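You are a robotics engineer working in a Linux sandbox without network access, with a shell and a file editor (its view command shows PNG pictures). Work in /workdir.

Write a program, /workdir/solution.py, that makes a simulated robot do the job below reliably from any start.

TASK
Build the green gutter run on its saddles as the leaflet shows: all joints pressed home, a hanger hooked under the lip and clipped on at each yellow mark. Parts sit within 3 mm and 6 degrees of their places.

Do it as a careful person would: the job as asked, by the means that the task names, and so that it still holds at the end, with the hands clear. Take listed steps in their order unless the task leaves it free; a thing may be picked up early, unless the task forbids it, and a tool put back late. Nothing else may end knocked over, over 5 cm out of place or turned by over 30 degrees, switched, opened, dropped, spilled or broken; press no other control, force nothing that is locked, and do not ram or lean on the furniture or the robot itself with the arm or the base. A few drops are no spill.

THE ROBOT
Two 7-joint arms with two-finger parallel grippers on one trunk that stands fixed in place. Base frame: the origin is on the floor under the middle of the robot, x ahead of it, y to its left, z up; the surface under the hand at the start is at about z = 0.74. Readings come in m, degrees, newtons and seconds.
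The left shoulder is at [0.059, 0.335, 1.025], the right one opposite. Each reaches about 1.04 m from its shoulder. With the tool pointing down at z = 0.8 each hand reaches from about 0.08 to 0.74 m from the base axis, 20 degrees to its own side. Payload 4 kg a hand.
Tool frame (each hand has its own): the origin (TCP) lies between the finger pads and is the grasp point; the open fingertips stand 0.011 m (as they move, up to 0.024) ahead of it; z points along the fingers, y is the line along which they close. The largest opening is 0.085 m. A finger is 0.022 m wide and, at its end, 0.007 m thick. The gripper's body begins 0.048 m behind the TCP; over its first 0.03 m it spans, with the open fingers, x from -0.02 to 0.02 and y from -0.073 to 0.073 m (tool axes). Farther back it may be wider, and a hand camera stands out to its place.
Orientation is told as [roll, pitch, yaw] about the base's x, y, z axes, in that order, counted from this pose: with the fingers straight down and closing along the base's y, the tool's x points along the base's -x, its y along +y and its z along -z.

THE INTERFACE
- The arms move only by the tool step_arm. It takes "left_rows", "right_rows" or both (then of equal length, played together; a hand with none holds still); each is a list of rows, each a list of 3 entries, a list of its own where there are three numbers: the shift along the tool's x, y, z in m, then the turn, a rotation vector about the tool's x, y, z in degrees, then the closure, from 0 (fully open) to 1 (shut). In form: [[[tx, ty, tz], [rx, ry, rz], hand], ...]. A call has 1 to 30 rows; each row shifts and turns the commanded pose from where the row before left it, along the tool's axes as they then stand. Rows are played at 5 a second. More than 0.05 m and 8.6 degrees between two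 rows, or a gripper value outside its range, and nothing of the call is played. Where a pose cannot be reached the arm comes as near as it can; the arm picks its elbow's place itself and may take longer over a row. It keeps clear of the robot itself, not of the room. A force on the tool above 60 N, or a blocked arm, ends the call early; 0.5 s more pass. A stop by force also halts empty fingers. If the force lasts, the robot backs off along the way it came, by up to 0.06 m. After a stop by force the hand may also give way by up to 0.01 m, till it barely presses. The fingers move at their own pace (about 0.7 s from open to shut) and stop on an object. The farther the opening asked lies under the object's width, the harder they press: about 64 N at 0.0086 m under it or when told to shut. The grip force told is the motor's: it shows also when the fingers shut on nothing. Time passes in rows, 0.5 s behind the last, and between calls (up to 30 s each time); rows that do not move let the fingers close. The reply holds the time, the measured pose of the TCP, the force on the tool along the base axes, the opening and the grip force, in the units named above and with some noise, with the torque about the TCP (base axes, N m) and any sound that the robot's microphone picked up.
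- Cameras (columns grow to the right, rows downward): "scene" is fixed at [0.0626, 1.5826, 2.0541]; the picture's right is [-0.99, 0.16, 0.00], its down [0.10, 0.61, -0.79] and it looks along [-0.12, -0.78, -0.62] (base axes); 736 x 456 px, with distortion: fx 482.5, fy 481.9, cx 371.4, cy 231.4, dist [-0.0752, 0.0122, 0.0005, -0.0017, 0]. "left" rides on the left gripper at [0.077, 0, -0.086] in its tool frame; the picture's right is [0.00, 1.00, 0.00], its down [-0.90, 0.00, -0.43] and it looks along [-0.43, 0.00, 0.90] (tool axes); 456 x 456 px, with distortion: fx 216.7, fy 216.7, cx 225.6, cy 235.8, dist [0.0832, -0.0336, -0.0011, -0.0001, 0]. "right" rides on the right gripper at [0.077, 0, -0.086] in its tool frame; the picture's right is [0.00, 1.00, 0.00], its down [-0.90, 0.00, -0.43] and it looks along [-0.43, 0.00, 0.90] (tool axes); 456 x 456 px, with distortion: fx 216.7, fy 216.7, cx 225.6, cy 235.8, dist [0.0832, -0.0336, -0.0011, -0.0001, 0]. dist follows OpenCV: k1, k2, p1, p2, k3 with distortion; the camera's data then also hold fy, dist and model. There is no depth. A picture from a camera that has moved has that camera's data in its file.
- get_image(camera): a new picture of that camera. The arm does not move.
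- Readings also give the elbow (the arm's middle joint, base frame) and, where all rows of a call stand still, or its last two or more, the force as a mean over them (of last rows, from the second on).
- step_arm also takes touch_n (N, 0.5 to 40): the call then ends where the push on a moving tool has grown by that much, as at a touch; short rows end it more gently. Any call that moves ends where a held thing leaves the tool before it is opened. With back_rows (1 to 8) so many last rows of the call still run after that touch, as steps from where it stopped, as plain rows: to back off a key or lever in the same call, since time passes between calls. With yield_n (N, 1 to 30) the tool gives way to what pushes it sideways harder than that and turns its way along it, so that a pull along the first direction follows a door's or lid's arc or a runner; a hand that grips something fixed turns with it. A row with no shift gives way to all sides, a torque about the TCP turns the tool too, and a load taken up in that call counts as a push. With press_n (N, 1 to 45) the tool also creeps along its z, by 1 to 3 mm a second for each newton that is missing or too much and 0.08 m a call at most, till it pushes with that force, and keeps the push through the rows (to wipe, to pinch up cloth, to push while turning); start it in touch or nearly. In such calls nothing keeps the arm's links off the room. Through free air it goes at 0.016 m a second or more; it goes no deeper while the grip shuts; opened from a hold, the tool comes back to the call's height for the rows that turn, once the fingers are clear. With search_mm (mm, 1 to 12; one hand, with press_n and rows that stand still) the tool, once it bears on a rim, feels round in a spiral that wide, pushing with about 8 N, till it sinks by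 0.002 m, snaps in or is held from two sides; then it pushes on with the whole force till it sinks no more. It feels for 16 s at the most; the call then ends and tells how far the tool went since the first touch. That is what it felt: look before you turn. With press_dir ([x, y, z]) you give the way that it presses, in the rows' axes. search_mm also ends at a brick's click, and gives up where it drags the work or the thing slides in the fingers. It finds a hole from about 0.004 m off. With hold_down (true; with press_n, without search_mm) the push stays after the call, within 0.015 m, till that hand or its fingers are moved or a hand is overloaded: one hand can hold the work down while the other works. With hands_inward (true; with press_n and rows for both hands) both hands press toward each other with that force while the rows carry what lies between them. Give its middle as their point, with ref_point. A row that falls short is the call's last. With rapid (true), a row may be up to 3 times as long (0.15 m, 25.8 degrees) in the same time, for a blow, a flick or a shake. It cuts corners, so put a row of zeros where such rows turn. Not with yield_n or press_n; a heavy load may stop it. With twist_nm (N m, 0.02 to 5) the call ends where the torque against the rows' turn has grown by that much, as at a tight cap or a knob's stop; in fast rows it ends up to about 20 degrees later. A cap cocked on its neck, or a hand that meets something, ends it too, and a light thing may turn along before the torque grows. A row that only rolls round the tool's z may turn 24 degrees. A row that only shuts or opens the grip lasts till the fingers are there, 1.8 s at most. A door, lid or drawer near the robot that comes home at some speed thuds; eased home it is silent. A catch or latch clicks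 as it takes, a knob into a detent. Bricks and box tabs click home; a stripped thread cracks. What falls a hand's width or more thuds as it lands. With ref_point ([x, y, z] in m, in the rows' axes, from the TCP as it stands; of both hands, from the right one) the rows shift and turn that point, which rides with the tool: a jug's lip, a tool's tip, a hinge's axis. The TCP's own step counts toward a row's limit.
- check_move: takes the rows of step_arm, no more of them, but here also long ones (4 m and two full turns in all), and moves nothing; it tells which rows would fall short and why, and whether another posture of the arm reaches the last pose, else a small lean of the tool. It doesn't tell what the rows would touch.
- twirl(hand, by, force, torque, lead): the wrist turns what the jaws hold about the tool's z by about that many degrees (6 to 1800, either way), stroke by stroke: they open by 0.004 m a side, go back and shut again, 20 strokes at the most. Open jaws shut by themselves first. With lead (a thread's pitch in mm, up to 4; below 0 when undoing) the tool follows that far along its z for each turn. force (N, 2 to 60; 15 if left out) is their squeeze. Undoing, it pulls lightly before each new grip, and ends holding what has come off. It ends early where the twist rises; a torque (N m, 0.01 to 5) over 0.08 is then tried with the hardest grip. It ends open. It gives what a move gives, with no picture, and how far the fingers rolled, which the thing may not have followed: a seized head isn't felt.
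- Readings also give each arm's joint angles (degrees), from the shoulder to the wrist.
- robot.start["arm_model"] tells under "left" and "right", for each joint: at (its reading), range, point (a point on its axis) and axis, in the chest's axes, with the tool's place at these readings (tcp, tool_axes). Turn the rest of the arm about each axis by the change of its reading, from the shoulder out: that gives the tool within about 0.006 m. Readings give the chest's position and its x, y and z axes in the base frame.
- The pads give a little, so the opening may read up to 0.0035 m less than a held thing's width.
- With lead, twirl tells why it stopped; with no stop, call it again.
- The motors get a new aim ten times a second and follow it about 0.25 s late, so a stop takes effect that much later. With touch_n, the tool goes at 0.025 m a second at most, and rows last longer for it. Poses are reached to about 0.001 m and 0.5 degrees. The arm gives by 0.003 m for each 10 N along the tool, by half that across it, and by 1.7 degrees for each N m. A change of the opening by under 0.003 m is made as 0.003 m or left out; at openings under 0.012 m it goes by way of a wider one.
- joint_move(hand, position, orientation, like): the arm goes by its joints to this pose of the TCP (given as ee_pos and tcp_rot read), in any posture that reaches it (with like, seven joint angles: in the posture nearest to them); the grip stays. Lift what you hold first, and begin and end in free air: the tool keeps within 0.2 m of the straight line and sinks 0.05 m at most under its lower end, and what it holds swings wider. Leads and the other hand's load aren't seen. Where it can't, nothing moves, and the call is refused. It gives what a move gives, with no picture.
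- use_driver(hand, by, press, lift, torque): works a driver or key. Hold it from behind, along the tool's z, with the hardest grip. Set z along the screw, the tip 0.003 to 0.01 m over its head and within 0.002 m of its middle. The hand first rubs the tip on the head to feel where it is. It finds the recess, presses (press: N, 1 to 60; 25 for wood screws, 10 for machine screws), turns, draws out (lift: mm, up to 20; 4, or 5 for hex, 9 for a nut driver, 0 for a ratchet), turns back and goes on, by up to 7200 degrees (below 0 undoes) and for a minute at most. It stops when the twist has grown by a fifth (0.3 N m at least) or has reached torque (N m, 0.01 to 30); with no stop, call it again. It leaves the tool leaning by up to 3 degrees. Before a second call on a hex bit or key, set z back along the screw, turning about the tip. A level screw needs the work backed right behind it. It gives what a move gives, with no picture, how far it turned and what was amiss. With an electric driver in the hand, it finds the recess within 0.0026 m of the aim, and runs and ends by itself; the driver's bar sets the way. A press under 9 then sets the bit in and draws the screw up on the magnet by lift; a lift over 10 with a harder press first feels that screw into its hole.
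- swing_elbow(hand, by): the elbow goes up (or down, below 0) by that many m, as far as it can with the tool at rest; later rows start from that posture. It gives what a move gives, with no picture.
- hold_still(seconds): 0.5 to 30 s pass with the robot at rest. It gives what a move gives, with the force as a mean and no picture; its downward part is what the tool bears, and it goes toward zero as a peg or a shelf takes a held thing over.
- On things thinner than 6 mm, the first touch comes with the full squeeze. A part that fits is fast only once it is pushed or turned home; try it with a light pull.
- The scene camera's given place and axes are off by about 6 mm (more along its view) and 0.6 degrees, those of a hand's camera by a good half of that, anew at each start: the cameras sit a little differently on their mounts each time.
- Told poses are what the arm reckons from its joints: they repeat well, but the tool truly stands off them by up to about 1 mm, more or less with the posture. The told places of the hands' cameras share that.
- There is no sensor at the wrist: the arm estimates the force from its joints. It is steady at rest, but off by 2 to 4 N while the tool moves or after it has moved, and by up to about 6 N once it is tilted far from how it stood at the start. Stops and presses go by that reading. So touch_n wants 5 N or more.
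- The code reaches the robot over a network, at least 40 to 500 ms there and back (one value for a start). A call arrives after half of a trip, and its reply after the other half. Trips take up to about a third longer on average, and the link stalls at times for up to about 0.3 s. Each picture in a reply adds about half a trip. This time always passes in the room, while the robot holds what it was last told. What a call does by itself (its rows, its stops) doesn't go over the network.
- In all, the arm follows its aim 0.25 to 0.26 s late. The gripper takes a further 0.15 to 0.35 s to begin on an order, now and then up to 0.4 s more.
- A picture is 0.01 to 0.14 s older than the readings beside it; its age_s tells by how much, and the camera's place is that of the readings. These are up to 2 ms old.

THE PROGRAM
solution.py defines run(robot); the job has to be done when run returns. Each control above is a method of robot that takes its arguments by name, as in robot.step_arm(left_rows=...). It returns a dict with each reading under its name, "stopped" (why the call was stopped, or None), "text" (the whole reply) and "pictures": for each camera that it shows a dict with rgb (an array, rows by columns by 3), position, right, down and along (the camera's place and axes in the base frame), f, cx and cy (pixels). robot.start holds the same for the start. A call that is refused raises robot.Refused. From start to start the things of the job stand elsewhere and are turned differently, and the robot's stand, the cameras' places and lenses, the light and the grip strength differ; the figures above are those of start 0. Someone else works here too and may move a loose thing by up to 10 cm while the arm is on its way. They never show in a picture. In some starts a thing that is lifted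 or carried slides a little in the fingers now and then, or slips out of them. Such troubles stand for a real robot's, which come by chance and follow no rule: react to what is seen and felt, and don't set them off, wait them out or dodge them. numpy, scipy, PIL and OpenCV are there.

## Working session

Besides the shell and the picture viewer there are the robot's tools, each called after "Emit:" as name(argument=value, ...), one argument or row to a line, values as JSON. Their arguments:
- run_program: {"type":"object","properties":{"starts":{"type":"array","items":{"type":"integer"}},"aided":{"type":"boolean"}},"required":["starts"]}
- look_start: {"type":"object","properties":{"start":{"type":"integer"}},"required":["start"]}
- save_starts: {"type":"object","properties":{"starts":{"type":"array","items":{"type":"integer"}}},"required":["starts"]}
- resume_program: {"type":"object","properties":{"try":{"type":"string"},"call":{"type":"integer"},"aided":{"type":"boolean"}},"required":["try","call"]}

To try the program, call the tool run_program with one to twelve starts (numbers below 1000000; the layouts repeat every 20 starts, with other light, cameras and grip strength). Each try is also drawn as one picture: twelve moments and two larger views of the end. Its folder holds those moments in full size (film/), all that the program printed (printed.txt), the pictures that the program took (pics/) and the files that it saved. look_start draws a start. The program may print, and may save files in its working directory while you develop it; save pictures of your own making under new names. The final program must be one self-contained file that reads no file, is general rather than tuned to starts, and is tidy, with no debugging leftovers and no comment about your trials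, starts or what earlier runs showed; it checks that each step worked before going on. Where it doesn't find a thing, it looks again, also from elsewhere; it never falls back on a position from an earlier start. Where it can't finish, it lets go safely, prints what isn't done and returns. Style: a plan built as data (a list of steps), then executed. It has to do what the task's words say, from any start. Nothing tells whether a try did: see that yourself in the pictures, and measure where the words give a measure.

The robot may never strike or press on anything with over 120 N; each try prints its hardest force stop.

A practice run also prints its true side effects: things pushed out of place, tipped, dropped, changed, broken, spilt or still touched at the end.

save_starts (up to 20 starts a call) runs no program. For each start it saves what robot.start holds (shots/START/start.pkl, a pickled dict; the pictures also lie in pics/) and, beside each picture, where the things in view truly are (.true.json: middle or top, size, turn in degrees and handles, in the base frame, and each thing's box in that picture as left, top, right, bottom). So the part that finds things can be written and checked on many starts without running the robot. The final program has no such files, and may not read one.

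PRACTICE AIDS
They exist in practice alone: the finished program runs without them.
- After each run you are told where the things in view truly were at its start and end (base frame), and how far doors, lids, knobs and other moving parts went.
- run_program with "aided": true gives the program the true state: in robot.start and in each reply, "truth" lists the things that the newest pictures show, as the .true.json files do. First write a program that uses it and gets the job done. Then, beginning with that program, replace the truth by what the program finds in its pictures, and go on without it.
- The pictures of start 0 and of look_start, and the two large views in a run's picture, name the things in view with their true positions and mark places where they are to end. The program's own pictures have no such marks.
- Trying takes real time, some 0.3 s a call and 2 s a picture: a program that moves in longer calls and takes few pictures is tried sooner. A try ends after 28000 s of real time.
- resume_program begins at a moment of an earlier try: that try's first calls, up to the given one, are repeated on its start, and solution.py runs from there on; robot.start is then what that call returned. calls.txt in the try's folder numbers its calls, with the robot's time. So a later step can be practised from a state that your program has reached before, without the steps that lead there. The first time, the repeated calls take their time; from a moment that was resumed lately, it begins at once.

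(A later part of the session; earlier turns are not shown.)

```bash
cd /workdir && cat src/h_bench.py
```

```text
# ---------------------------------------------------------------- looking and moving

# Places looked at first, for each hand: a spot on the board, the tool's lean about x and y, and its yaw.
SURVEY = [(((-90, 220), (0, 0, 90)), ((-90, -200), (0, 0, 90))),
          (((-110, 220), (0, -12, 180)), ((-110, -200), (0, 15, 180))),
          (((-70, 300), (0, 0, 270)), ((-90, -200), (25, 0, 270))),
          (((-110, 40), (20, 0, 270)), ((-90, -400), (0, 0, 270))),
          (((-110, 40), (0, 12, 180)), ((-110, -400), (0, -12, 180))),
          (((-110, 40), (-25, 0, 90)), ((-90, -400), (-25, 0, 90)))]


class Bench:
    """What is known of the things on the board, and the ways to look at them and to move among them."""

    def __init__(self, robot):
        self.rig = Rig(robot)
        self.left, self.right = self.rig.arms
        self.board, self.long = Thing("board", board_shape()), Thing("long gutter", gutter_shape(LONG, HOLE))
        self.parts, self.run = kit(), [self.long]  # run: all that is joined together
        self.home = None  # the long gutter's place in the board's frame
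        self.marks = []  # where along the run the hangers go
        self.posted = []  # hands that stand at the run to back it
        self.misses = []  # tool poses at which a grip has failed

    @property
    def things(self):
        return [thing for thing in (self.board, self.long, *self.parts) if thing.T is not None]

    @property
    def level(self):
        return self.board.T[2, 3] + BOARD_TOP

    @property
    def off_saddles(self):
        x, _, z = (inv(self.board.T @ self.home) @ self.long.T)[:3, 3]
        return abs(z) > 1 or abs(x) > 6

    def without(self, *things):
        return [thing for thing in self.things if thing not in things]

    def named(self, name):
        return next(part for part in self.parts if part.name == name)

    # ---- moving

    def way(self, arm, goal, sag=0):
        """Up, across and down to a tool pose, no higher than the things under the way call for."""
        margin = 6 if arm.load else 16
        relief, points = Relief(self.without(arm.load), margin), arm.bulk
        a, b, ways = stance(arm.aim), stance(goal), []
        for corners in ([], [np.r_[a[0], b[1:]]], [np.r_[b[0], a[1:]]]):
            stances, height = [a, *corners, b], max(a[2], b[2])
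            for p, q in zip(stances, stances[1:]):
                for s in np.linspace(p, q, int(np.linalg.norm((q - p) * (1, 1, 0, 2, 2, 2)) / 6) + 2):
                    height = max(height, s[2] + margin + sag - relief.room(apply(from_stance(s), points)))
            ways.append((height + 8 * len(corners), [from_stance(np.r_[s[:2], height, s[3:]]) for s in stances]))
        poses = [arm.aim, *min(ways, key=lambda entry: entry[0])[1], goal]
        return [T for last, T in zip(poses, poses[1:]) if max(apart(last, T)) > 0.5] or [goal]

    def travel(self, arm, goal, sag=0):
        """Takes a hand to a tool pose in free air, after the other hand has made room.

        sag is how much lower than believed its load may hang."""
        other = arm.other
        if not other.load and other not in self.posted and arm.sign * (goal[1, 3] - other.T[1, 3]) < 300:
            self.park(other)
        for afresh in (arm.twisted and not arm.load, True):
            if afresh:
                arm.go(at(z=max(0, self.level + 310 - arm.T[2, 3])) @ arm.aim)
                self.unwind(arm)
            try:
                arm.go(*self.way(arm, goal, sag), speed=150 if arm.load else 220)
            finally:
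                arm.aim, arm.trail = arm.T, []
            if apart(arm.T, goal)[0] < 8 and apart(arm.T, goal)[1] < 4:
                return
            if afresh or "out of reach" not in self.rig.now["text"]:
                break
        raise Trouble(f"the {arm.side} hand does not reach its place")

    def unwind(self, arm):
        """Brings an arm to the posture in which its wrist can turn the tool freely both ways."""
        for x, y, z, lean in ((0.55, 0.22, 1.1, 15), (0.45, 0.3, 1.08, 0), (0.5, 0.35, 1.15, 0), (0.55, 0.4, 1.05, 10)):
            try:
                self.rig.call("joint_move", hand=arm.side, position=[x, arm.sign * y, z], orientation=[0, -lean, 180],
                              like=[0, 15, 0, 85, 0, 80, 0])
            except self.rig.robot.Refused:
                continue
            arm.aim, arm.trail = arm.T, []
            return
        raise Trouble(f"the {arm.side} arm finds no way to its working posture")

    def park(self, arm):
        x, y, z = self.board.T[:3, 3]
        arm.go(*self.way(arm, at(430, y - 100 + arm.sign * 450, z + 250) @ down(180)), speed=220)
        arm.aim, arm.trail = arm.T, []

    def raise_hands(self):
        self.posted = []
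        self.rig.go({arm: [at(z=max(0, self.level + 175 - arm.T[2, 3])) @ arm.aim] for arm in self.rig.arms}, speed=150)
        for arm in self.rig.arms:
            arm.aim, arm.trail = arm.T, []

    def withdraw(self, arm, by=70):
        arm.aim = arm.T
        arm.go(arm.aim @ at(z=-by), speed=100)
        arm.trail = []

    # ---- looking

    def viewpoint(self, arm, spot, lean_and_yaw, distance=265):
        """A tool pose, as near as can be to this lean, from which the camera has a spot in the middle of its clear field."""
        relief = Relief(self.things, 20)
        changes = [(x, y, far) for x in range(-30, 31, 10) for y in range(-30, 31, 10) for far in range(0, 150, 15)]
        for x, y, far in sorted(changes, key=lambda change: np.hypot(*change[:2]) + change[2] / 5):
            T = from_stance(np.r_[spot, vec(x, y, 0) + lean_and_yaw]) @ at(*(-EYE - (distance + far) * vec(-0.15, 0, 0.99)))
            if arm.reaches(T) and relief.room(apply(T, hand_shape(85).cloud)) > 15:
                return T
        raise Trouble(f"the {arm.side} hand cannot look there")

    def find_board(self):
        views = list(self.rig.first_views)
        for arm in self.rig.arms:
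            self.unwind(arm)
        for shift in (0, 170, -170):
            self.rig.go({arm: [at(500, arm.sign * 220 + shift, 1120) @ leaning(28)] for arm in self.rig.arms})
            views += [self.rig.look(arm) for arm in self.rig.arms]
            if Search(views, [], vec(250, -550, 780), vec(900, 650, 890), 5).find([self.long, self.board], 788) > GLIMPSED:
                return
        raise Trouble("the long gutter is not in sight")

    def survey(self):
        self.find_board()
        views = {arm: [] for arm in self.rig.arms}
        for stations in SURVEY:
            self.rig.go({arm: [self.viewpoint(arm, apply(self.board.T, (*spot, BOARD_TOP)), attitude, 280)]
                         for arm, (spot, attitude) in zip(views, stations)}, pause=2)
            for arm in views:
                views[arm].append(self.rig.look(arm))
        for arm in views:
            arm.trail = []
        self.take_stock(views)
        self.inspect()  # the run's place is noted from where it is checked later, so that the views' errors cancel
        self.home = inv(self.board.T) @ self.long.T

    def take_stock(self, views):
        """Calibrates the cameras and finds everything, from each hand's views."""
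        xs, ys = np.meshgrid(*(np.arange(low + 6, high - 6) for low, high in (BOARD_X, BOARD_Y)), indexing="ij")
        grid = apply(self.board.T, np.stack([xs, ys, np.full_like(xs, BOARD_TOP)], -1))
        for arm in views:
            arm.camera.wood = np.median([view.wood_tone() for view in views[arm]], axis=0)
        level = np.mean([calibrate(arm.camera, views[arm], grid, self.level) for arm in views])
        views = sum(views.values(), [])
        heading = np.degrees(np.arctan2(self.board.T[1, 0], self.board.T[0, 0]))
        self.board.T = self.long.T = at(*self.board.T[:2, 3], level - BOARD_TOP) @ turn("z", heading)
        fit([self.long, self.board], views, [], vec(8, 8, 0.01, 0.001, 0.001, 2), reaches=(12, 9, 5, 3, 2))
        fit([self.board], views, self.things, vec(2, 2, 0.01, 0.001, 0.001, 0.5))
        if self.track_run(views) < SEEN:
            raise Trouble("the long gutter is not where it seemed to be")
        self.home = inv(self.board.T) @ self.long.T
        for cap in (part for part in self.parts if part.slot is not None):
            cap.T = self.board.T @ cap.slot
            if fit([cap], views, self.things, vec(4, 2, 1, 3, 1, 2)) < SEEN:
                cap.T = None
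        search = self.search(views, self.things)
        for part in self.parts:
            if part.T is None:
                if search.find([part], self.level) > FOUND:
                    search.strike_out(part)
                else:
                    part.T = None
        self.marks = yellow_marks(self.long, views, self.without(self.long))

    def search(self, views, known, middle=None):
        if middle is None:
            points = apply(self.board.T, self.board.shape.cloud)
            return Search(views, known, points.min(axis=0) - (30, 30, 0), points.max(axis=0) + (30, 30, 60))
        return Search(views, known, np.r_[middle[:2] - 190, self.level - 15], np.r_[middle[:2] + 190, self.level + 160])

    def place_run(self, T):
        self.long.T = T
        for part in self.run[1:]:
            part.T = T @ part.seat

    def track_run(self, views, slack=vec(1.5, 2.5, 0.01, 0.001, 0.001, 0.3), **how):
        """Corrects where the run lies, by its green parts."""
        before, green = self.long.T, [thing for thing in self.run if GREEN in thing.shape.stuff]
        agree = fit(green, views, self.things, slack, before @ at(20, -80, 0), **how)
        self.place_run(self.long.T if agree > SEEN else before)
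        return agree

    def inspect(self):
        """Looks along the whole run, and finds it and the board anew: the run may have slid, rolled or been knocked aside."""
        views = []
        for ys, attitude in (((150, -200), (0, -25, 180)), ((60, -340), (0, 0, 180))):
            self.rig.go({arm: self.way(arm, self.viewpoint(arm, apply(self.board.T, (0, y, 0)), attitude, 290))
                         for arm, y in zip(self.rig.arms, ys)})
            views += [self.rig.look(arm) for arm in self.rig.arms]
        for arm in self.rig.arms:
            arm.trail = []
        fit([self.board], views, self.things, vec(4, 6, 0.01, 0.001, 0.001, 1), reaches=(9, 5, 3, 2))
        home, tried = self.board.T @ self.home, []
        y = (inv(home) @ self.long.T)[1, 3]
        flat, free = vec(4, 6, 0.01, 0.001, 0.001, 1), vec(5, 6, 3, 1, 5, 1.5)
        for start, slack in (*((at(y=y + by), flat) for by in (0, -15, -30, -45, 15)),
                             (at(6, y, 3) @ turn("y", -6), free), (at(-6, y, 3) @ turn("y", 6), free)):
            self.place_run(home @ start)
            agree = self.track_run(views, slack)
            if slack is flat or apart(home, self.long.T)[1] > 3:
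                tried.append((agree, self.long.T))
            if agree > 0.5 and slack is flat:
                break
        if max(agree for agree, _ in tried) < SEEN:
            for guess in self.search(views, self.without(*self.run)).guesses(self.long.shape):
                self.place_run(guess)
                tried.append((self.track_run(views, vec(9, 12, 9, 5, 9, 5), reaches=(15, 12, 9, 5, 3, 2)), self.long.T))
        agree, T = max(tried, key=lambda entry: entry[0])
        self.place_run(T)
        if agree < SEEN:
            raise Trouble("the run is not seen on its saddles")
        return views

    def sight(self, arm):
        """Looks at what a hand holds, which may have slid in the fingers, and at the run."""
        view, part, before = self.rig.look(arm), arm.load, arm.load.T
        if arm.likeness.follow(view, part, arm.T) < 0.45:
            part.T = before
            if not part.shape.is_round:  # a round part centres itself in its hole
                raise Trouble(f"the {part.name} is not seen in the hand")
        arm.held = inv(arm.T) @ part.T
        self.track_run([view])

    def sight_across(self, arm):
        """Lets the other hand look at a held cap, which the hand's own camera sees only edge on."""
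        cap, other = arm.load, arm.other
        other.jaws(OPEN)
        self.travel(other, self.viewpoint(other, cap.middle, (38 * arm.sign, 0, 180), 290))
        views, before, middle = [self.rig.look(other)], cap.T, at(*cap.shape.middle)
        self.track_run(views)
        starts = [[at(z=-slide) @ before] for slide in (0, 8, 16, 24, 32)]
        if best_fit([cap], starts, views, self.things, vec(3, 0.2, 4, 2, 4, 0.2), 0.6, reaches=(9, 5, 3, 2)) < SEEN:
            cap.T = before
            raise Trouble(f"the {cap.name} is not seen in the hand")
        slide = unscrew(inv(before @ middle) @ cap.T @ middle) * (1, 0, 1, 0, 1, 0)  # the pads keep it in its plane
        cap.T = before @ middle @ screw(slide) @ inv(middle)
        arm.held = inv(arm.T) @ cap.T

    def sight_swing(self, arm):
        """Looks how far a cap that is pinched by its flared rim has swung about the fingertips."""
        cap, pivot = arm.load, at(*apply(arm.T, (0, 0, fingertip(0) - 4)))
        starts = [[pivot @ turn("z", swing) @ inv(pivot) @ cap.T] for swing in (0, 10, -10)]
        if best_fit([cap], starts, [self.rig.look(arm)], self.things, vec(1, 2, 2, 6, 3, 6), frame=pivot,
                    reaches=(12, 9, 5, 3, 2)) > GLIMPSED:
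            arm.held = inv(arm.T) @ cap.T

    def seek(self, part):
        """Looks for a part around where it was, then all over the board."""
        places = [] if part.last_seen is None else [apply(part.last_seen, part.shape.middle)]
        places += [apply(self.board.T, (-70, y, 0)) for y in (250, 30, -200, -420)]
        for place in places:
            arm = self.left if place[1] > 0 else self.right
            arm.jaws(OPEN)
            views = []
            for attitude in ((-10, 0, 270), (0, -25, 180), (0, 10, 180), (10, 0, 90)):
                self.travel(arm, self.viewpoint(arm, np.r_[place[:2], self.level], attitude, 300))
                views.append(self.rig.look(arm))
            self.track_run(views)
            search = self.search(views, self.things, place)
            tried = [(search.find([part], self.level) + 0.05, part.T)]
            if tried[0][0] < 0.5 or part.shape.is_cage:
                lying = [T for rest, _ in part.rests[1:] for T in search.guesses(part.shape, self.level, rest, 2)]
                tried.append((search.find([part], hunches=[part.last_seen, *lying]), part.T))
            agree, part.T = max(tried, key=lambda entry: entry[0])
            if agree > FOUND and all(np.linalg.norm(part.middle - other.middle) > 12 for other in self.without(part)
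                                     if other.name == part.name):
                if part.shape.is_cage:  # its rings alone seem to fit however it lies
                    fit_wires(part, views, self.without(part))
                if part.shape.is_round:
                    part.T = spun_like(part.T, turn("y", -90))  # with one of its grips level, should it lie on its side
                return
            part.T = None
        raise Trouble(f"the {part.name} is not in sight")
```

```bash
cd /workdir && cat src/a_base.py src/f_robot.py src/g_parts.py
```

```text
"""Builds the green gutter run on its saddles.

Lengths are in mm, angles in degrees and forces in N. A pose is a 4 x 4 matrix. The gutter's
parts share one frame: x across the run toward the back wall, y along it, z up from its floor.
"""
from contextlib import suppress
from dataclasses import dataclass
from functools import cache
from typing import Callable

import cv2
import numpy as np
from scipy.linalg import eigh
from scipy.ndimage import label
from scipy.optimize import least_squares, minimize
from scipy.spatial import cKDTree
from scipy.spatial.transform import Rotation as Rot


class Trouble(Exception):
    """Something did not go as planned."""


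# ---------------------------------------------------------------- geometry

def vec(*values):
    return np.array(values, float)


def unit(v):
    return v / np.maximum(np.linalg.norm(v, axis=-1, keepdims=True), 1e-9)


def pose(place=(0, 0, 0), rotation=np.eye(3)):
    T = np.eye(4)
    T[:3, :3], T[:3, 3] = rotation, place
    return T


def at(x=0.0, y=0.0, z=0.0):
    return pose((x, y, z))


def turn(axis, degrees):
    return pose(rotation=Rot.from_euler(axis, degrees, degrees=True).as_matrix())


def screw(six):
    """The pose of a shift and a rotation vector (radians)."""
    return pose(six[:3], Rot.from_rotvec(six[3:]).as_matrix())


def unscrew(T):
    return np.r_[T[:3, 3], Rot.from_matrix(T[:3, :3]).as_rotvec()]


def inv(T):
    return np.linalg.inv(T)


def apply(T, points):
    return np.asarray(points, float) @ T[:3, :3].T + T[:3, 3]


def apart(A, B):
    """Distance and angle between two poses."""
    six = unscrew(inv(A) @ B)
    return np.linalg.norm(six[:3]), np.degrees(np.linalg.norm(six[3:]))


def down(yaw):
    """The tool with its fingers down. Its camera is on the +x side at 180, on the +y side at 270."""
    return turn("z", yaw) @ turn("y", 180)


def stance(T):
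    """A tool pose as place, lean and yaw: straight lines in these keep the wrist away from its stop."""
    lean = unit(np.cross((0, 0, -1), T[:3, 2])) * np.arccos(np.clip(-T[2, 2], -1, 1))
    side = Rot.from_rotvec(-lean).apply(T[:3, 1])
    return np.r_[T[:3, 3], np.degrees(lean[:2]), np.degrees(np.arctan2(-side[0], side[1])) % 360]


def lean_of(T):
    return np.degrees(np.arccos(np.clip(-T[2, 2], -1, 1)))


def from_stance(s):
    return screw(np.r_[s[:3], np.radians(s[3:5]), 0]) @ down(s[5])


# ---------------------------------------------------------------- the robot

OPEN = 85.0
EYE = vec(77, 0, -86)  # a hand's camera in its tool frame


class Relief:
    """The height of the tallest thing at each place."""

    def __init__(self, things, margin=0):
        points = np.concatenate([apply(thing.T, thing.shape.cloud) for thing in things])
        self.low = points[:, :2].min(axis=0) - 40
        cells = ((points[:, :2] - self.low) / 2).astype(int)
        heights = np.full(cells.max(axis=0) + 20, points[:, 2].min(), np.float32)
        np.maximum.at(heights, tuple(cells.T), points[:, 2])
        self.heights = cv2.dilate(heights, np.ones((3 + margin // 2 * 2,) * 2))

    def room(self, points):
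        """How far these points could sink before one of them touches."""
        cells = ((points[:, :2] - self.low) / 2).astype(int).clip(0, np.array(self.heights.shape) - 1)
        return np.min(points[:, 2] - self.heights[tuple(cells.T)])


class Room:
    """How near points come to a set of things."""

    def __init__(self, things):
        self.tree = cKDTree(np.concatenate([apply(thing.T, thing.shape.cloud) for thing in things]))

    def distances(self, points, most):
        return self.tree.query(points, distance_upper_bound=most)[0].clip(None, most)

    def touches(self, points, margin):
        """Whether any of the points is within the margin of something."""
        return self.distances(points, margin).min() < margin


class Arm:
    """One arm: what it reads, what it was last told and what it holds."""

    def __init__(self, rig, side):
        self.rig, self.side, self.camera = rig, side, Camera()
        self.sign = 1 if side == "left" else -1
        self.aim, self.closure, self.zero = self.T, 0.0, np.zeros(3)
        self.trail = []  # the poses it has passed since it was last in free air
        self.load = self.grip = self.likeness = None  # the part in the hand, how it was gripped, and how it looked
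        self.held = None  # that part's pose in the tool frame

    @property
    def other(self):
        return self.rig.right if self is self.rig.left else self.rig.left

    def read(self, name):
        return np.array(self.rig.now[f"{self.side}_{name}"], float)

    @property
    def T(self):
        return pose(1000 * self.read("ee_pos"), Rot.from_euler("xyz", self.read("tcp_rot"), degrees=True).as_matrix()) @ down(0)

    @property
    def width(self):
        return float(1000 * self.read("gripper_width"))

    @property
    def hand(self):
        return Thing("hand", hand_shape(round(self.width)), self.T)

    @property
    def bulk(self):
        """Points all over the hand and what it holds, in the tool frame."""
        points = hand_shape(round(self.width)).cloud
        return np.r_[points, apply(self.held, self.load.shape.cloud)] if self.load else points

    @property
    def force(self):
        return self.read("wrist_force") - self.zero

    @property
    def twisted(self):
        """Whether the arm has drifted far from its working posture."""
        return abs(self.read("joint angles")[2]) > 100 or self.read("joint angles")[5] < 10

    def lose(self):
        part, self.load = self.load, None
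        part.lose()
        return Trouble(f"the {part.name} has slipped out of the hand")

    def tare(self):
        if np.linalg.norm(self.read("wrist_force")) > 14:
            raise Trouble(f"the {self.side} hand bears on something")
        self.zero = self.read("wrist_force")

    def stretch(self, T):
        """The distance from the shoulder to the wrist with the tool at this pose."""
        return np.linalg.norm(apply(T, (0, 0, -309.5)) - (59, self.sign * 335, 1025))

    def reaches(self, T):
        return 265 < self.stretch(T) < 708 and 55 < stance(T)[5] < 305

    def can_pass(self, *way):
        """Asks the robot whether the arm could go through these poses."""
        corners = [stance(T) for T in (self.aim, *way)]
        poses = [from_stance(s) for a, b in zip(corners, corners[1:]) for s in np.linspace(a, b, 6)[1:]]
        rows = [self.row(A, B) for A, B in zip([self.aim, *poses], poses)]
        try:
            return "every row is in reach" in self.rig.robot.check_move(**{f"{self.side}_rows": rows})["text"]
        except self.rig.robot.Refused:
            return False

    def track(self, way, speed, spin, pause):
        """One pose for each row of a way through these poses."""
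        last, poses = stance(self.aim), []
        for goal in map(stance, way):
            step = goal - last
            swing = np.linalg.norm(step[3:5]) + abs(step[5])
            rows = int(np.ceil(5 * max(np.linalg.norm(step[:3]) / speed, swing / spin, 0.1)))
            poses += [from_stance(last + step * min(k / rows, 1)) for k in range(1, rows + pause + 1)]
            last = goal
        return poses

    def row(self, A, B):
        six = unscrew(inv(A) @ B)
        return [(six[:3] / 1000).tolist(), np.degrees(six[3:]).tolist(), self.closure]

    def row_to(self, T):
        last, self.aim = self.aim, T
        return self.row(last, T)

    def go(self, *way, **how):
        return self.rig.go({self: way}, **how)

    def settle(self, T, **how):
        """Goes to a pose in free air and makes up for what the arm falls short by."""
        self.go(T, **how)
        self.aim = self.T
        if apart(self.T, T)[0] > 0.6:
            self.go(T, speed=30)

    def creep(self, T, **how):
        """Goes on to a pose and makes up for how far the hand has strayed along y."""
        self.aim = at(y=np.clip(self.T[1, 3] - self.aim[1, 3], -1, 1)) @ self.aim
        return self.go(T, **how)

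    def feel_for_gap(self):
        """Presses down lightly and feels round till what the hand holds sinks in."""
        rows = {f"{self.side}_rows": [self.row(self.T, self.T)] * 30}
        self.rig.call("step_arm", **rows, press_n=8, press_dir=(-self.T[2, :3]).tolist(), search_mm=6)
        self.aim = self.T

    def retrace(self):
        """Goes back into free air the way it came."""
        gaps = [sum(apart(self.T, T)) for T in self.trail]
        way = [self.T]
        for T in reversed(self.trail[:int(np.argmin(gaps)) or 1] if gaps else []):
            if sum(apart(way[-1], T)) > 2.5:
                way.append(T)
        self.go(*way, speed=50, spin=15, may_stop=True)
        self.aim, self.trail = self.T, []

    def jaws(self, width):
        closure = float(np.clip(1 - width / OPEN, 0, 1))
        if closure != self.closure:
            self.closure = closure
            self.go(self.aim, pause=0)


class Rig:
    """Both arms, their cameras and the microphone."""

    def __init__(self, robot):
        self.robot, self.now = robot, robot.start
        self.snaps = self.pops = 0  # how often a joint has been heard to go home, and to come apart
        self.arms = self.left, self.right = Arm(self, "left"), Arm(self, "right")
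        self.first_views = [View(robot.start["pictures"][arm.side], arm.camera, [arm.hand]) for arm in self.arms]

    def call(self, control, **arguments):
        self.now = getattr(self.robot, control)(**arguments)
        heard = "".join(line for line in self.now["text"].splitlines() if line.startswith("heard:"))
        self.snaps, self.pops = self.snaps + heard.count("snap"), self.pops + heard.count("pop")
        for arm in self.arms:
            if arm.load:
                arm.load.T = arm.T @ arm.held
        return self.now["stopped"]

    def go(self, ways, speed=200.0, spin=40.0, pause=1, may_stop=False, **how):
        """Takes one arm or both along their ways; returns why that was stopped, if it may be."""
        tracks = {arm: arm.track(way, speed, spin, pause) for arm, way in ways.items()}
        length, pops = max(map(len, tracks.values())), self.pops
        for arm, way in ways.items():
            arm.trail += [arm.T, *way[:-1]]
        for first in range(0, length, 30):
            rows = {f"{arm.side}_rows": [arm.row_to(track[min(k, len(track) - 1)]) for k in range(first, min(first + 30, length))]
                    for arm, track in tracks.items()}
            stopped = self.call("step_arm", **rows, **how)
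            if self.pops > pops:
                raise Trouble("a joint has come apart")
            if stopped:
                for arm in tracks:
                    arm.aim = arm.T
                    if arm.load and "left the tool" in stopped and f"{arm.side} hand" in stopped:
                        raise arm.lose()
                if may_stop:
                    return stopped
                if "left the tool" not in stopped:
                    raise Trouble(f"a move was stopped: {stopped}")
                return self.go({arm: way[-1:] for arm, way in ways.items()}, speed, spin, pause, **how)
        return None

    def look(self, arm):
        picture = self.robot.get_image(camera=arm.side)["pictures"][arm.side]
        return View(picture, arm.camera, [a.hand for a in self.arms])


# ---------------------------------------------------------------- the parts and their grips

SEEN = 0.3  # the share of a thing's edges that must agree with a picture
FOUND = 0.36  # the same, where nothing else tells that it is there
GLIMPSED = 0.18  # the same, where the camera's place is known only roughly or little of the thing is in view


@dataclass(eq=False)
class Grip:
    tool: np.ndarray  # the tool's pose in the part's frame
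    opening: float  # on the way in
    shut: float = 0.0  # what is asked of the jaws to hold it
    width: float = 2.0  # what they then read

    @cache
    def weakness(self, shape):
        """A cost that grows as the pads cover less of a part, and as the part's weight pulls farther from them."""
        x, y, z = apply(inv(self.tool), shape.cloud).T
        tip = fingertip(self.width)
        covered = (np.abs(x) < 11) & (z < tip) & (z > tip - 38) & (np.abs(np.abs(y) - self.width / 2) < 3)
        lever = np.linalg.norm(apply(inv(self.tool), shape.middle)[[0, 2]])
        return 400 / max(covered.sum(), 1) + lever / 4


def leaning(lean, yaw=180):
    """Fingers down, with the wrist leaned toward the front of the gutter."""
    return turn("y", -lean) @ down(yaw)


def wall_grips(ys):
    return [Grip(at(62.5, y, 70) @ turn("x", lean) @ down(270), 18) for lean in (0, 15, -15, 30, -30) for y in ys]


def cap_grips(cap):
    """Holds on the plate of a cap that is on the run, in the long gutter's frame."""
    inward = np.sign(cap.shape.middle[1])
    return [Grip(cap.seat @ at(15, inward, z) @ leaning(lean), 20) for z in (78, 84) for lean in (0, 10, 20)]


def pinches(*spots):
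    """Grips from all round each spot, which is given as its place, the axis along which the fingers close, and its width."""
    across = {"x": turn("z", 90), "y": np.eye(4), "z": turn("x", 90)}
    return [Grip(at(*place) @ across[axis] @ turn("y", angle) @ turn("z", side) @ at(z=-ahead),
                 min(width + 15, OPEN), width - 4 if width > 30 else 0, width)
            for ahead in (2, 10, 17, 23, 28) for place, axis, width in spots for angle in range(0, 360, 15) for side in (0, 180)]


@dataclass(eq=False)
class Part(Thing):
    name: str
    shape: Shape
    seat: np.ndarray  # its place in the long gutter's frame
    grips: list  # those with which it is put on the run, the best first
    pinches: list  # those with which it can be turned over or moved aside
    rests: list  # how it may be laid down, the best first, each with the tilt from which it falls into that
    slot: np.ndarray = None  # a cap's place in the board's frame: it stands only there
    T: np.ndarray = None  # unknown until it is found
    last_seen: np.ndarray = None  # its pose before it was lost

    def lose(self):
        self.last_seen, self.T = self.T, None

    def twins(self, step):
        """The poses that are the same as the one it has: a round part's spins, in these steps."""
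        return [self.T @ turn("z", spin) for spin in range(0, 360, step if self.shape.is_round else 360)]


def kit():
    """The parts that are to be put on the long gutter."""
    upright, on_back, on_ends = np.eye(4), turn("z", 90) @ turn("y", 90), (turn("x", 90), turn("x", -90))
    joiner = Part("joiner", joiner_shape(), at(y=-161), [Grip(at(-65.3, -13.5, 94.5) @ down(270), 18)],
                  pinches(((66, 0, 70), "x", 2), *(((66, y, 45), "x", 2) for y in (-14, 14, -20, 20)), *(((22, y, -3), "z", 2) for y in (-14, 14)),
                          ((60, 0, 45), "y", 59), ((22, 0, 3), "y", 59), ((-40, 0, 40), "y", 59)),
                  [(upright, 25), (on_back, 25), *((end, 15) for end in on_ends)])
    short = Part("short gutter", gutter_shape(SHORT), at(y=-257), wall_grips((0, -30, 30)),
                 pinches(*(((62.5, y, 70), "x", 2) for y in (0, -60, 60)), *(((62.5, y, 45), "x", 2) for y in (-78, 78)),
                         *(((22, y, 0), "z", 2) for y in (-78, 78))),
                 [(upright, 30), (on_back, 30), *((end, 5) for end in on_ends)])
    hangers = [Part("hanger", hanger_shape(), None,
                    [Grip(at(x, 0, 29) @ leaning(lean), opening, width=22)
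                     for opening in (40, 32) for x in (5, 12, -2) for lean in (15, 10, 20, 25, 30, 5)],
                    pinches(((15, 0, 18), "y", 22), ((-35, 0, 10), "y", 22), ((50, 0, 15), "y", 22),
                            *(((60, y, 20), "x", 5) for y in (-5, 5)), *(((-60, y, 15), "x", 5) for y in (-5, 5)),
                            *(((-25, y, 2), "z", 2) for y in (-4, 4))),
                    [(upright, 20), *((side, 30) for side in on_ends)]) for _ in range(3)]
    outlet = Part("outlet", outlet_shape(), at(*HOLE, -27.5),
                  [Grip(at(z=41) @ leaning(lean), 72, 50, 57) for lean in (10, 0, 20)],
                  pinches(((0, 0, 30), "y", 57), ((0, 0, 12), "y", 46), ((0, 12, 16.5), "z", 33)), [(upright, 30), (on_back, 30)])
    strainer = Part("strainer", strainer_shape(), at(*HOLE, -15.5),
                    [Grip(at(z=z) @ leaning(lean), 72, 53, 55) for z in (48, 60) for lean in (10, 0, 20)],
                    pinches(((0, 0, 40), "y", 55), ((0, 0, 38), "z", 75)), [(upright, 10), (on_back, 50)])
    caps = [Part(name, cap_shape(-out), at(y=seat), [Grip(at(17, -out, 68) @ leaning(0), 20)],
                 pinches(*(((66, -9 * out, z), "x", 2) for z in (45, 70)), ((15, -out, 70), "y", 2), ((-66, -7 * out, 75), "z", 26)),
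                 [(upright, 0), (turn("x", -90 * out), 75)], at(2, slot, -31.8))
            for name, out, seat, slot in (("left cap", 1, 162.2, 274), ("right cap", -1, -354, -473))]
    return [joiner, short, *hangers, outlet, strainer, *caps]


def spun_like(T, other):
    """A round part's pose, spun about its axis to face the same way as the other pose."""
    x = inv(T)[:3, :3] @ other[:3, 0]
    return T @ turn("z", np.degrees(np.arctan2(x[1], x[0])))
```

```bash
cd /workdir && cat src/e_search.py src/d_fit.py
```

```text
# ---------------------------------------------------------------- searching

KINDS = ((WIRE,), (GREEN,), (GREY,), (METAL, WIRE, WHITE), (BLACK, HAND))  # stuffs that look alike
KIND = np.array([next((k for k, kind in enumerate(KINDS) if stuff in kind), -1) for stuff in range(len(TONE))])


def climb(scores, turns, places, reach, rng):
    """Lets each of many poses take the best of some random steps of about this reach. Returns them with their scores."""
    parent = np.repeat(np.arange(len(places)), 16)
    steps = rng.normal(size=(len(parent), 6)) * reach
    steps[::16] = 0
    turns, places = Rot.from_rotvec(steps[:, 3:]) * turns[parent], places[parent] + steps[:, :3]
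    score = scores(turns, places).reshape(-1, 16)
    best = score.argmax(axis=1) + 16 * np.arange(len(score))
    return turns[best], places[best], score.max(axis=1)


def coarse_rays(view):
    """Unit rays through every third pixel of a view, and the size of their grid."""
    uv = np.stack(np.meshgrid(*(np.arange(1, size, 3) for size in view.rgb.shape[1::-1])), -1)
    return unit(view.rays(uv)), uv.shape[:2]


def fit_wires(cage, views, others):
    """Turns a cage, whose middle is roughly known, any way till its wires run along the lines in the views."""
    rng, (ends, is_ring), fields = np.random.default_rng(0), cage_wires(), []
    for view in views:
        eye, (rays, grid) = view.T[:3, 3], coarse_rays(view)
        far = np.linalg.norm(cage.middle - eye)
        clear = cast(eye, far * rays, [*others, *view.near])[1].reshape(grid) > 0.93
        xx, xy, yy = (cv2.Sobel(cv2.GaussianBlur(view.blue, (0, 0), 0.8), -1, 2 - k, k) / 4 for k in range(3))
        grain = -cv2.GaussianBlur(edge_field(view), (0, 0), 1.3)  # the bars are too fine to be told apart, unlike the rings
        weight = cv2.resize(np.float32(clear), view.blue.shape[::-1])[..., None] * np.float32(far / view.lens[0, 0])
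        fields.append(np.dstack([grain, grain + 3 * np.dstack([xx - yy, 2 * xy])]) * weight)

    def scores(turns, places):
        points, total = (ends - cage.shape.middle)[:, None] @ turns.inv().as_matrix() + places[:, None], 0
        for view, field in zip(views, fields):
            start, end = view.pixels(points)
            way, lines = (end - start) @ (1, 1j), sample(field, start)
            lines = np.where(is_ring[:, None], lines[..., 2:], lines[..., :2]) @ (1, -1j)
            total += np.mean((lines * way ** 2).real / (np.abs(way) + 1e-6), axis=1)
        return total

    turns, places = Rot.from_quat(rng.normal(size=(300, 4))), np.tile(cage.middle, (300, 1))
    for size in (5, 4, 3, 2.5, 2, 2, 1.5, 1, 1, 0.7, 0.5, 0.3):
        turns, places, score = climb(scores, turns, places, size * vec(1, 1, 1, 0.04, 0.04, 0.04), rng)
        fit_wires.all = score, turns, places  # DEV
        best = np.argsort(-score)[:int(0.7 * len(score))]
        turns, places = turns[best], places[best]
    cage.T = pose(places[0], turns[0].as_matrix()) @ at(*-cage.shape.middle)


class Search:
    """A box of cells, each with how much the views agree that it holds each kind of stuff.

    What the known things hide or account for is left out."""

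    def __init__(self, views, known, low, high, cell=3.5):
        self.views, self.known, self.low, self.cell = views, list(known), low, cell
        cells = np.stack(np.meshgrid(*(np.arange(a, b, cell, np.float32) for a, b in zip(low, high)), indexing="ij"), -1)
        total, count = np.zeros((*cells.shape[:3], len(KINDS)), np.float32), np.zeros(cells.shape[:3], np.float32)
        for view in views:
            eye, (rays, grid) = view.T[:3, 3], coarse_rays(view)
            stuff, depth, _ = (a.reshape(grid) for a in cast(eye, 100 * rays, [*known, *view.near]))
            odds = (1 + np.sum(((view.tones[:, :, None] - TONE) / SPREAD) ** 2, axis=-1) / 5) ** -4 / SPREAD.prod(axis=1)
            like = np.stack([odds[..., kind].sum(axis=-1) / odds.sum(axis=-1) for kind in KINDS], -1)
            like[..., KIND[WIRE]] = (view.mesh / 0.07 - 0.35).clip(0, 1)
            told = cv2.dilate(np.float32(np.dstack([np.isin(stuff, kind) for kind in KINDS])), np.ones((3, 3)))
            like = np.float32(like * (1 - cv2.resize(told, view.blue.shape[::-1])))
            for k, slab in enumerate(cells):
                uv = view.pixels(slab)
                seen = view.shows(uv) & (np.linalg.norm(slab - eye, axis=-1) < 6 + sample(100 * depth.clip(0, 20), uv / 3))
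                total[k] += seen[..., None] * sample(like, uv)
                count[k] += seen
        mean = np.moveaxis(total, -1, 0) / np.maximum(count, min(len(views), 2))
        field = [level - 0.8 * cv2.GaussianBlur(level, (0, 0), 15 / cell) for level in np.ascontiguousarray(mean ** 1.5)]
        self.field = np.pad(field, ((0, 0), (1, 1), (1, 1), (1, 1)), constant_values=-0.1)

    def guesses(self, shape, level=None, rest=np.eye(4), count=8):
        """The likeliest poses of a shape: in this rest on this level, or with no level, turned any way."""
        rng, field, resting = np.random.default_rng(0), self.field, level is not None
        picked = rng.permutation(len(shape.cloud))[:400]
        cloud = np.float32(shape.cloud[picked] - shape.middle)
        normals, kinds = shape.normals[shape.cloud_face[picked]], KIND[shape.stuff[shape.cloud_face[picked]]]

        def scores(turns, places, n=400):
            matrices, places = np.float32(turns.as_matrix()), np.float32((places - self.low) / self.cell + 1.5)
            out = []
            for part in np.array_split(np.arange(len(places)), len(places) // 2000 + 1):
                cells = (matrices[part] @ (cloud[:n].T / self.cell) + places[part, :, None]).astype(int)
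                upper = np.where(matrices[part, 2] @ normals[:n].T > 0.2, kinds[:n, 0], kinds[:n, 1])
                index = np.ravel_multi_index((upper, *cells.swapaxes(0, 1)), field.shape, mode="clip")
                out.append(field.take(index).mean(axis=1))
            return np.concatenate(out)

        n = 150000 if resting else 600000
        odds = field[np.bincount(kinds[:, 1]).argmax()].clip(0).ravel().astype(float) ** 2 + 1e-12
        spots = np.column_stack(np.unravel_index(rng.choice(len(odds), n, p=odds / odds.sum()), field.shape[1:]))
        turns = Rot.from_euler("z", rng.uniform(0, 7, (n, 1))) if resting else Rot.from_quat(rng.normal(size=(n, 4)))
        turns = turns * Rot.from_matrix(rest[:3, :3])
        places = self.low + (spots - 1) * self.cell - turns.apply(cloud[rng.integers(len(cloud), size=n)])
        if resting:
            places[:, 2] = level - apply(rest, shape.cloud - shape.middle)[:, 2].min()
        best = np.argsort(-scores(turns, places, 80))[:300]
        turns, places = turns[best], places[best]
        for size in (10, 7, 5, 4, 3, 2, 1.5, 1):
            reach = size * (vec(1, 1, 0, 0, 0, 0.015) if resting else vec(1, 1, 1, 0.03, 0.03, 0.03))
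            turns, places, score = climb(scores, turns, places, reach, rng)
        found = []
        for k in np.argsort(-score):
            for spin in (0, 180):
                guess = pose(places[k], turns[k].as_matrix()) @ inv(rest) @ turn("z", spin) @ rest @ at(*-shape.middle)
                if len(found) < count and all(shape.gap(guess, other) > 15 for other in found):
                    found.append(guess)
        return found

    def find(self, things, level=None, hunches=()):
        """Puts the first thing, and the others at the same pose, where they agree best with the views."""
        slack, reaches = (vec(12, 12, 12, 30, 30, 30), (15, 12)) if level is None else (vec(6, 6, 0.1, 0.5, 0.5, 8), ())
        starts = [[guess] * len(things) for guess in (*hunches, *self.guesses(things[0].shape, level)) if guess is not None]
        return best_fit(things, starts, self.views, self.known, slack, reaches=(*reaches, 9, 5, 3, 2), doubt=6)

    def strike_out(self, thing):
        """Takes a thing that has been found out of the search."""
        self.known.append(thing)
        cells = np.unique(((apply(thing.T, thing.shape.cloud) - self.low) / self.cell + 1.5).astype(int), axis=0)
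        for step in np.ndindex(5, 5, 5):
            x, y, z = (cells + step - 2).clip(0, np.array(self.field.shape[1:]) - 1).T
            self.field[:, x, y, z] = self.field[:, x, y, z].clip(None, 0)


# ---------------------------------------------------------------- fitting shapes to pictures

# Usual tone of each stuff next to the board's wood (light, warm, green), and its spread.
TONE = np.array([(-0.1, 0, 0), (-0.75, -0.5, 0.21), (-0.48, -0.5, -0.08), (0.25, -0.46, -0.06), (-0.1, -0.33, -0.05),
                 (0.2, -0.42, -0.06), (-1.1, -0.42, -0.06), (0, -0.15, 0.08), (-1.15, -0.46, -0.07), (-0.15, -0.43, -0.06)])
SPREAD = np.array([(0.3, 0.06, 0.015), (0.4, 0.2, 0.05), (0.25, 0.07, 0.015), (0.3, 0.07, 0.015), (0.3, 0.1, 0.02),
                   (0.35, 0.06, 0.015), (0.35, 0.1, 0.03), (0.3, 0.1, 0.03), (0.25, 0.08, 0.02), (1.0, 0.1, 0.03)])


class Thing:
    def __init__(self, name, shape, T=None):
        self.name, self.shape, self.T = name, shape, T

    @property
    def middle(self):
        return apply(self.T, self.shape.middle)


def cast(eye, rays, things):
    """The stuff that each ray meets first, at which multiple of its length, and the number of that thing."""
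    rays = rays.astype(np.float32)
    stuff, depth, owner = np.full(len(rays), ELSE), np.full(len(rays), np.inf, np.float32), np.full(len(rays), -1)
    for number, thing in enumerate(things):
        shape, back = thing.shape, inv(thing.T)
        corners, local = shape.faces - apply(back, eye), (rays @ back[:3, :3].T).astype(np.float32)
        low, high = (f(corners, axis=(0, 1)) / (local + 1e-9) for f in (np.min, np.max))
        near = np.flatnonzero(np.maximum(low, high).min(axis=1) >= np.minimum(low, high).max(axis=1).clip(0) - 1e-3)
        if not len(near):
            continue
        height = np.einsum("ij,ij->i", corners[:, 0], shape.normals)
        walls = unit(np.cross(corners, np.roll(corners, -1, axis=1))) * np.sign(height)[:, None, None]
        inside = np.ones((len(near), len(corners)), bool)
        for side in range(4):
            inside &= local[near] @ walls[:, side].T.astype(np.float32) >= -1e-4
        ray, face = np.nonzero(inside & (np.abs(height) > 1e-3))
        ray = near[ray]
        far = height[face] / np.einsum("ij,ij->i", local[ray], shape.normals[face])
        far[shape.stuff[face, 0] == WOOD] *= 1.015  # what lies flat on wood is seen in front of it
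        order = np.argsort(-far)
        order = order[(far[order] > 0.05) & (far[order] < depth[ray[order]])]
        ray, face = ray[order], face[order]
        depth[ray], owner[ray], stuff[ray] = far[order], number, shape.stuff[face, (height[face] > 0).astype(int)]
    return stuff, depth, owner


class Outline:
    """The points of a thing's edges that a view should show, with the stuff on either side of each."""

    def __init__(self, view, thing, others):
        self.view = view
        scene, eye = [thing, *others, *view.near], view.T[:3, 3]
        points, tangents = apply(thing.T, thing.shape.edge), thing.shape.tangent @ thing.T[:3, :3].T
        uv = view.pixels(points)
        along = view.pixels(points + 0.5 * tangents) - uv
        kept = np.flatnonzero(view.shows(uv, 5) & (np.linalg.norm(along, axis=1) > 0.08))
        rays = points[kept] - eye
        aside = unit(np.cross(rays, tangents[kept])) * np.linalg.norm(rays, axis=1)[:, None] / view.lens[0, 0]
        stuff, depth, owner = (np.reshape(a, (2, -1)) for a in cast(eye, np.r_[rays - 0.1 * aside, rays + 0.1 * aside], scene))
        a, b = stuff
        sharp = np.linalg.norm((TONE[b] - TONE[a]) / np.hypot(SPREAD[a], SPREAD[b]), axis=1) > 1.3
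        good = sharp & (depth.min(axis=0) > 0.99) & (owner == 0).any(axis=0)
        kept, rays, aside, stuff = kept[good], rays[good], aside[good], stuff[:, good]
        wide = cast(eye, np.r_[rays - 2 * aside, rays + 2 * aside], scene)[0].reshape(2, -1)
        good = (wide == stuff).all(axis=0)
        self.index = kept = kept[good]
        self.points, self.stuff = points[kept], stuff[:, good]
        normals = unit(along[kept]) @ np.array([[0, 1], [-1, 0]])
        toward = view.pixels(points[kept] + aside[good]) - uv[kept]
        self.normals = normals * np.sign(np.sum(normals * toward, axis=1))[:, None]

    def match(self, move, reach):
        """Looks across each edge for the step between its two stuffs: where it is, and how clear (0 to 1)."""
        uv = self.view.pixels(apply(move, self.points))
        steps = np.arange(-2 * reach - 4, 2 * reach + 5) / 2
        a, b = self.stuff
        gap = TONE[b] - TONE[a]
        axis = gap / (SPREAD[a] ** 2 + SPREAD[b] ** 2)
        axis /= np.sum(axis * gap, axis=1)[:, None]
        tones = sample(self.view.tones, uv[:, None] + steps[:, None] * self.normals[:, None])
        level = np.einsum("nsk,nk->ns", tones - TONE[a][:, None], axis).clip(-0.3, 1.3)
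        rise = (level[:, 8:] + level[:, 6:-2] - level[:, 2:-6] - level[:, :-8]) / 2
        best = np.argmax(rise * (1 - 0.3 * (steps[4:-4] / reach) ** 2), axis=1)
        clear = rise[np.arange(len(best)), best].clip(0, 1)
        uv = uv + steps[4 + best, None] * self.normals
        colours = sample(self.view.rgb, uv[:, None] + np.linspace(-2, 2, 9)[:, None] * self.normals[:, None])
        change = colours[:, -1] - colours[:, 0]
        share = np.einsum("nsk,nk->ns", colours - colours[:, :1], change) / (np.sum(change ** 2, axis=1)[:, None] + 1)
        finer = 2 - (share.clip(0, 1).sum(axis=1) - 0.5) / 2
        return uv + finer.clip(-1, 1)[:, None] * self.normals, clear


class Rings:
    """The points of a cage's wire rings that a view should show. They serve in place of its outline."""

    def __init__(self, view, thing, others):
        self.view, eye, a = view, view.T[:3, 3], np.linspace(0, 2 * np.pi, 48, endpoint=False)
        points, ahead = (apply(thing.T, [(r * np.cos(b), r * np.sin(b), z) for r, z in RINGS[:2] for b in a + by])
                         for by in (0, 0.01))

        def seen(places):
            return view.shows(view.pixels(places), 5) & (cast(eye, places - eye, [*others, *view.near])[1] > 0.99)

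        kept, inside = seen(points), apply(thing.T, thing.shape.cloud[::3] * (0.8, 0.8, 0.9) + (0, 0, 4))
        self.points = points[kept]
        self.normals = unit(view.pixels(ahead) - view.pixels(points))[kept] @ np.array([[0, 1], [-1, 0]])
        mesh = sample(view.mesh, view.pixels(inside))[seen(inside)]
        self.trust = np.clip(np.percentile(mesh, 30) / 0.012 - 0.8, 0, 1) if len(mesh) else 0.0  # rings count only on a mesh

    def match(self, move, reach):
        """Looks across each ring for a thin light line: where it is, and how clear (0 to 1)."""
        uv, steps = self.view.pixels(apply(move, self.points)), np.arange(-4 * reach - 10, 4 * reach + 11) / 4
        across = uv[:, None] + steps[:, None] * self.normals[:, None]
        level = sum(sample(self.view.blue, across + by * self.normals[:, None, ::-1] * (1, -1)) for by in (-1.5, 0, 1.5)) / 3
        ridge = level[:, 10:-10] - 0.7 * np.maximum(level[:, 20:], level[:, :-20]) - 0.3 * np.minimum(level[:, 20:], level[:, :-20])
        best = np.argmax(ridge * (1 - 0.3 * (steps[10:-10] / reach) ** 2), axis=1)
        return uv + steps[10 + best, None] * self.normals, self.trust * (ridge[np.arange(len(best)), best] / 0.12).clip(0, 1)


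def fit(things, views, others, slack, frame=None, reaches=(6, 3, 2), doubt=0):
    """Moves things, as one, until their edges agree with the views; returns the share of edges that then do.

    slack tells how far they may be from where they were thought to be: along and about the frame's axes.
    doubt is a number of edge points that count as disagreeing, so that a few good ones prove nothing."""
    frame = pose(things[0].middle) if frame is None else frame
    slack, x = np.r_[slack[:3], np.radians(slack[3:])], np.zeros(6)
    scene = [*things, *(other for other in others if other not in things)]
    for reach in reaches:
        outlines = [(Rings if thing.shape.is_cage else Outline)(view, thing, [other for other in scene if other is not thing])
                    for view in views for thing in things]
        outlines, undo = [o for o in outlines if len(o.points)], inv(frame @ screw(x))
        if not outlines:
            return 0.0
        for _ in range(2):
            found = [o.match(frame @ screw(x) @ undo, reach) for o in outlines]
            clear = np.concatenate([c for _, c in found])

            def gaps(six):
                move = frame @ screw(six) @ undo
                return np.concatenate([np.sum((o.view.pixels(apply(move, o.points)) - uv) * o.normals, axis=1)
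                                       for o, (uv, _) in zip(outlines, found)])

            gap = gaps(x)
            slope = np.column_stack([(gaps(x + 1e-4 * e) - gap) / 1e-4 for e in np.eye(6)])
            step = np.zeros(6)
            for spread in np.geomspace(reach, reach / 3, 5):
                weight = 0.3 * (clear - 0.2).clip(0) / (1 + ((gap + slope @ step) / spread) ** 2) ** 2
                step = -np.linalg.solve(slope.T * weight @ slope + np.diag(slack ** -2),
                                        slope.T @ (weight * gap) + x / slack ** 2)
            x, gap = x + step, gap + slope @ step
        for thing in things:
            thing.T = frame @ screw(x) @ undo @ thing.T
    fit.n = len(gap)  # DEV
    across, agree = unit(slope[:, :3]), (clear > 0.4) & (np.abs(gap) < 1.2)
    shares = eigh(across.T * agree @ across + 0.5 * np.eye(3), across.T @ across + (2 + doubt) * np.eye(3), eigvals_only=True)
    return float(shares[:2].mean() ** (0.65 if things[0].shape.is_cage else 1))  # much of a ring is always lost in the mesh


def best_fit(things, starts, views, others, slack, enough=0.7, **how):
    """Fits from several starting poses and keeps the best."""
    tried = []
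    for start in starts:
        for thing, T in zip(things, start):
            thing.T = T
        tried.append((fit(things, views, others, slack, **how), [thing.T for thing in things]))
        if tried[-1][0] > enough:
            break
    best_fit.all = [round(a, 2) for a, _ in tried]  # DEV
    agree, poses = max(tried, key=lambda entry: entry[0])
    for thing, T in zip(things, poses):
        thing.T = T
    return agree


def yellow_marks(gutter, views, others):
    """Where along a gutter the marks on the inside of its back wall are."""
    ys = np.arange(gutter.shape.cloud[:, 1].min() + 5, gutter.shape.cloud[:, 1].max() - 5, 0.5)
    wall = apply(gutter.T, [[(GUTTER[2][0], y, z) for z in (20, 30, 40, 50)] for y in ys])
    total, count = np.zeros((2, len(ys)))
    for view in views:
        eye, uv = view.T[:3, 3], view.pixels(wall)
        stuff, depth, _ = cast(eye, wall.reshape(-1, 3) - eye, [gutter, *others, *view.near])
        weight = view.shows(uv, 3) & ((stuff == GREY) & (depth > 0.99)).reshape(uv.shape[:2])
        weight = weight * ((unit(wall - eye) @ gutter.T[:3, 0]) > 0.15)
        total += np.sum(weight * sample(view.tones, uv)[..., 1], axis=1)
        count += weight.sum(axis=1)
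    warm = total / count.clip(1)
    warm = np.where(count > 1, warm - np.median(warm[count > 1] if count.max() > 1 else 0), 0)
    runs, number = label(warm > 0.12)
    return [float(np.average(ys[runs == k], weights=warm[runs == k] - 0.12)) for k in range(1, number + 1)
            if 5 < np.sum(runs == k) < 24 and warm[runs == k].max() > 0.22]


def edge_field(view):
    """The strength and direction of the edge at each pixel, whichever of its sides is the lighter."""
    image = cv2.GaussianBlur(view.raw_tones * np.float32((1, 1, 2)), (0, 0), 0.8)
    slope = cv2.Sobel(image, -1, 1, 0) / 16 + 1j * cv2.Sobel(image, -1, 0, 1) / 8
    doubled = np.sum(slope ** 2, axis=-1)
    doubled = doubled / (np.abs(doubled) ** 0.75 + 0.03 ** 1.5)
    return np.float32(np.dstack([doubled.real, doubled.imag]))


class Likeness:
    """How a part looked in the hand when it was gripped. Later pictures show how it has moved in the fingers."""

    def __init__(self, view, part):
        eye, (rows, columns) = view.T[:3, 3], view.rgb.shape[:2]
        rays = 100 * view.rays(np.stack(np.meshgrid(np.arange(columns), np.arange(rows)), -1))
        _, depth, owner = (a.reshape(rows, columns) for a in cast(eye, rays, [part, *view.near]))
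        depth = cv2.erode(np.where(owner == 0, depth, 9), np.ones((7, 7)))
        clear = (depth < 9) & (cv2.dilate(np.uint8(owner > 0), np.ones((13, 13))) == 0)
        edges = edge_field(view)[clear]
        kept = np.argsort(-np.linalg.norm(edges, axis=1))[:2500]
        self.points = apply(inv(part.T), eye + rays[clear.ravel()][kept] * depth[clear][kept, None])
        self.edges = edges[kept]

    def follow(self, view, part, tool):
        """Moves the part between the pads to where it matches the view; returns how well it then does."""
        field, points = edge_field(view), apply(inv(tool) @ part.T, self.points)
        fall = unit(-tool[2, [0, 2]])

        def move(x):
            slide = x[0] * fall + x[1] * vec(fall[1], -fall[0])
            return at(slide[0], 0, slide[1]) @ turn("y", x[2])

        def match(x):
            edges = sample(field, view.pixels(apply(tool @ move(x), points)))
            return np.sum(edges * self.edges) / np.linalg.norm(edges) / np.linalg.norm(self.edges)

        def refined(start):
            return minimize(lambda x: 0.02 * np.hypot(*(x - start)[1:]) - match(x), start, method="Nelder-Mead",
                            options={"initial_simplex": start + 0.7 * np.tri(4, 3, -1), "xatol": 0.05}).x

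        best = refined(max((vec(slide, 0, 0) for slide in np.arange(-2, 22, 0.5)), key=lambda x: match(x) - 0.006 * x[0]))
        if match(best) < 0.68:  # it may have turned as well
            starts = sorted((vec(-3, -12, -24) + vec(1.5, 1.5, 4) * index for index in np.ndindex(19, 17, 13)), key=match)
            best = max([best, *map(refined, starts[-8:])], key=lambda x: match(x) + 0.1 * (x is best))
        part.T = tool @ move(best) @ inv(tool) @ part.T
        Likeness.info = best, 0  # DEV
        return match(best)
```

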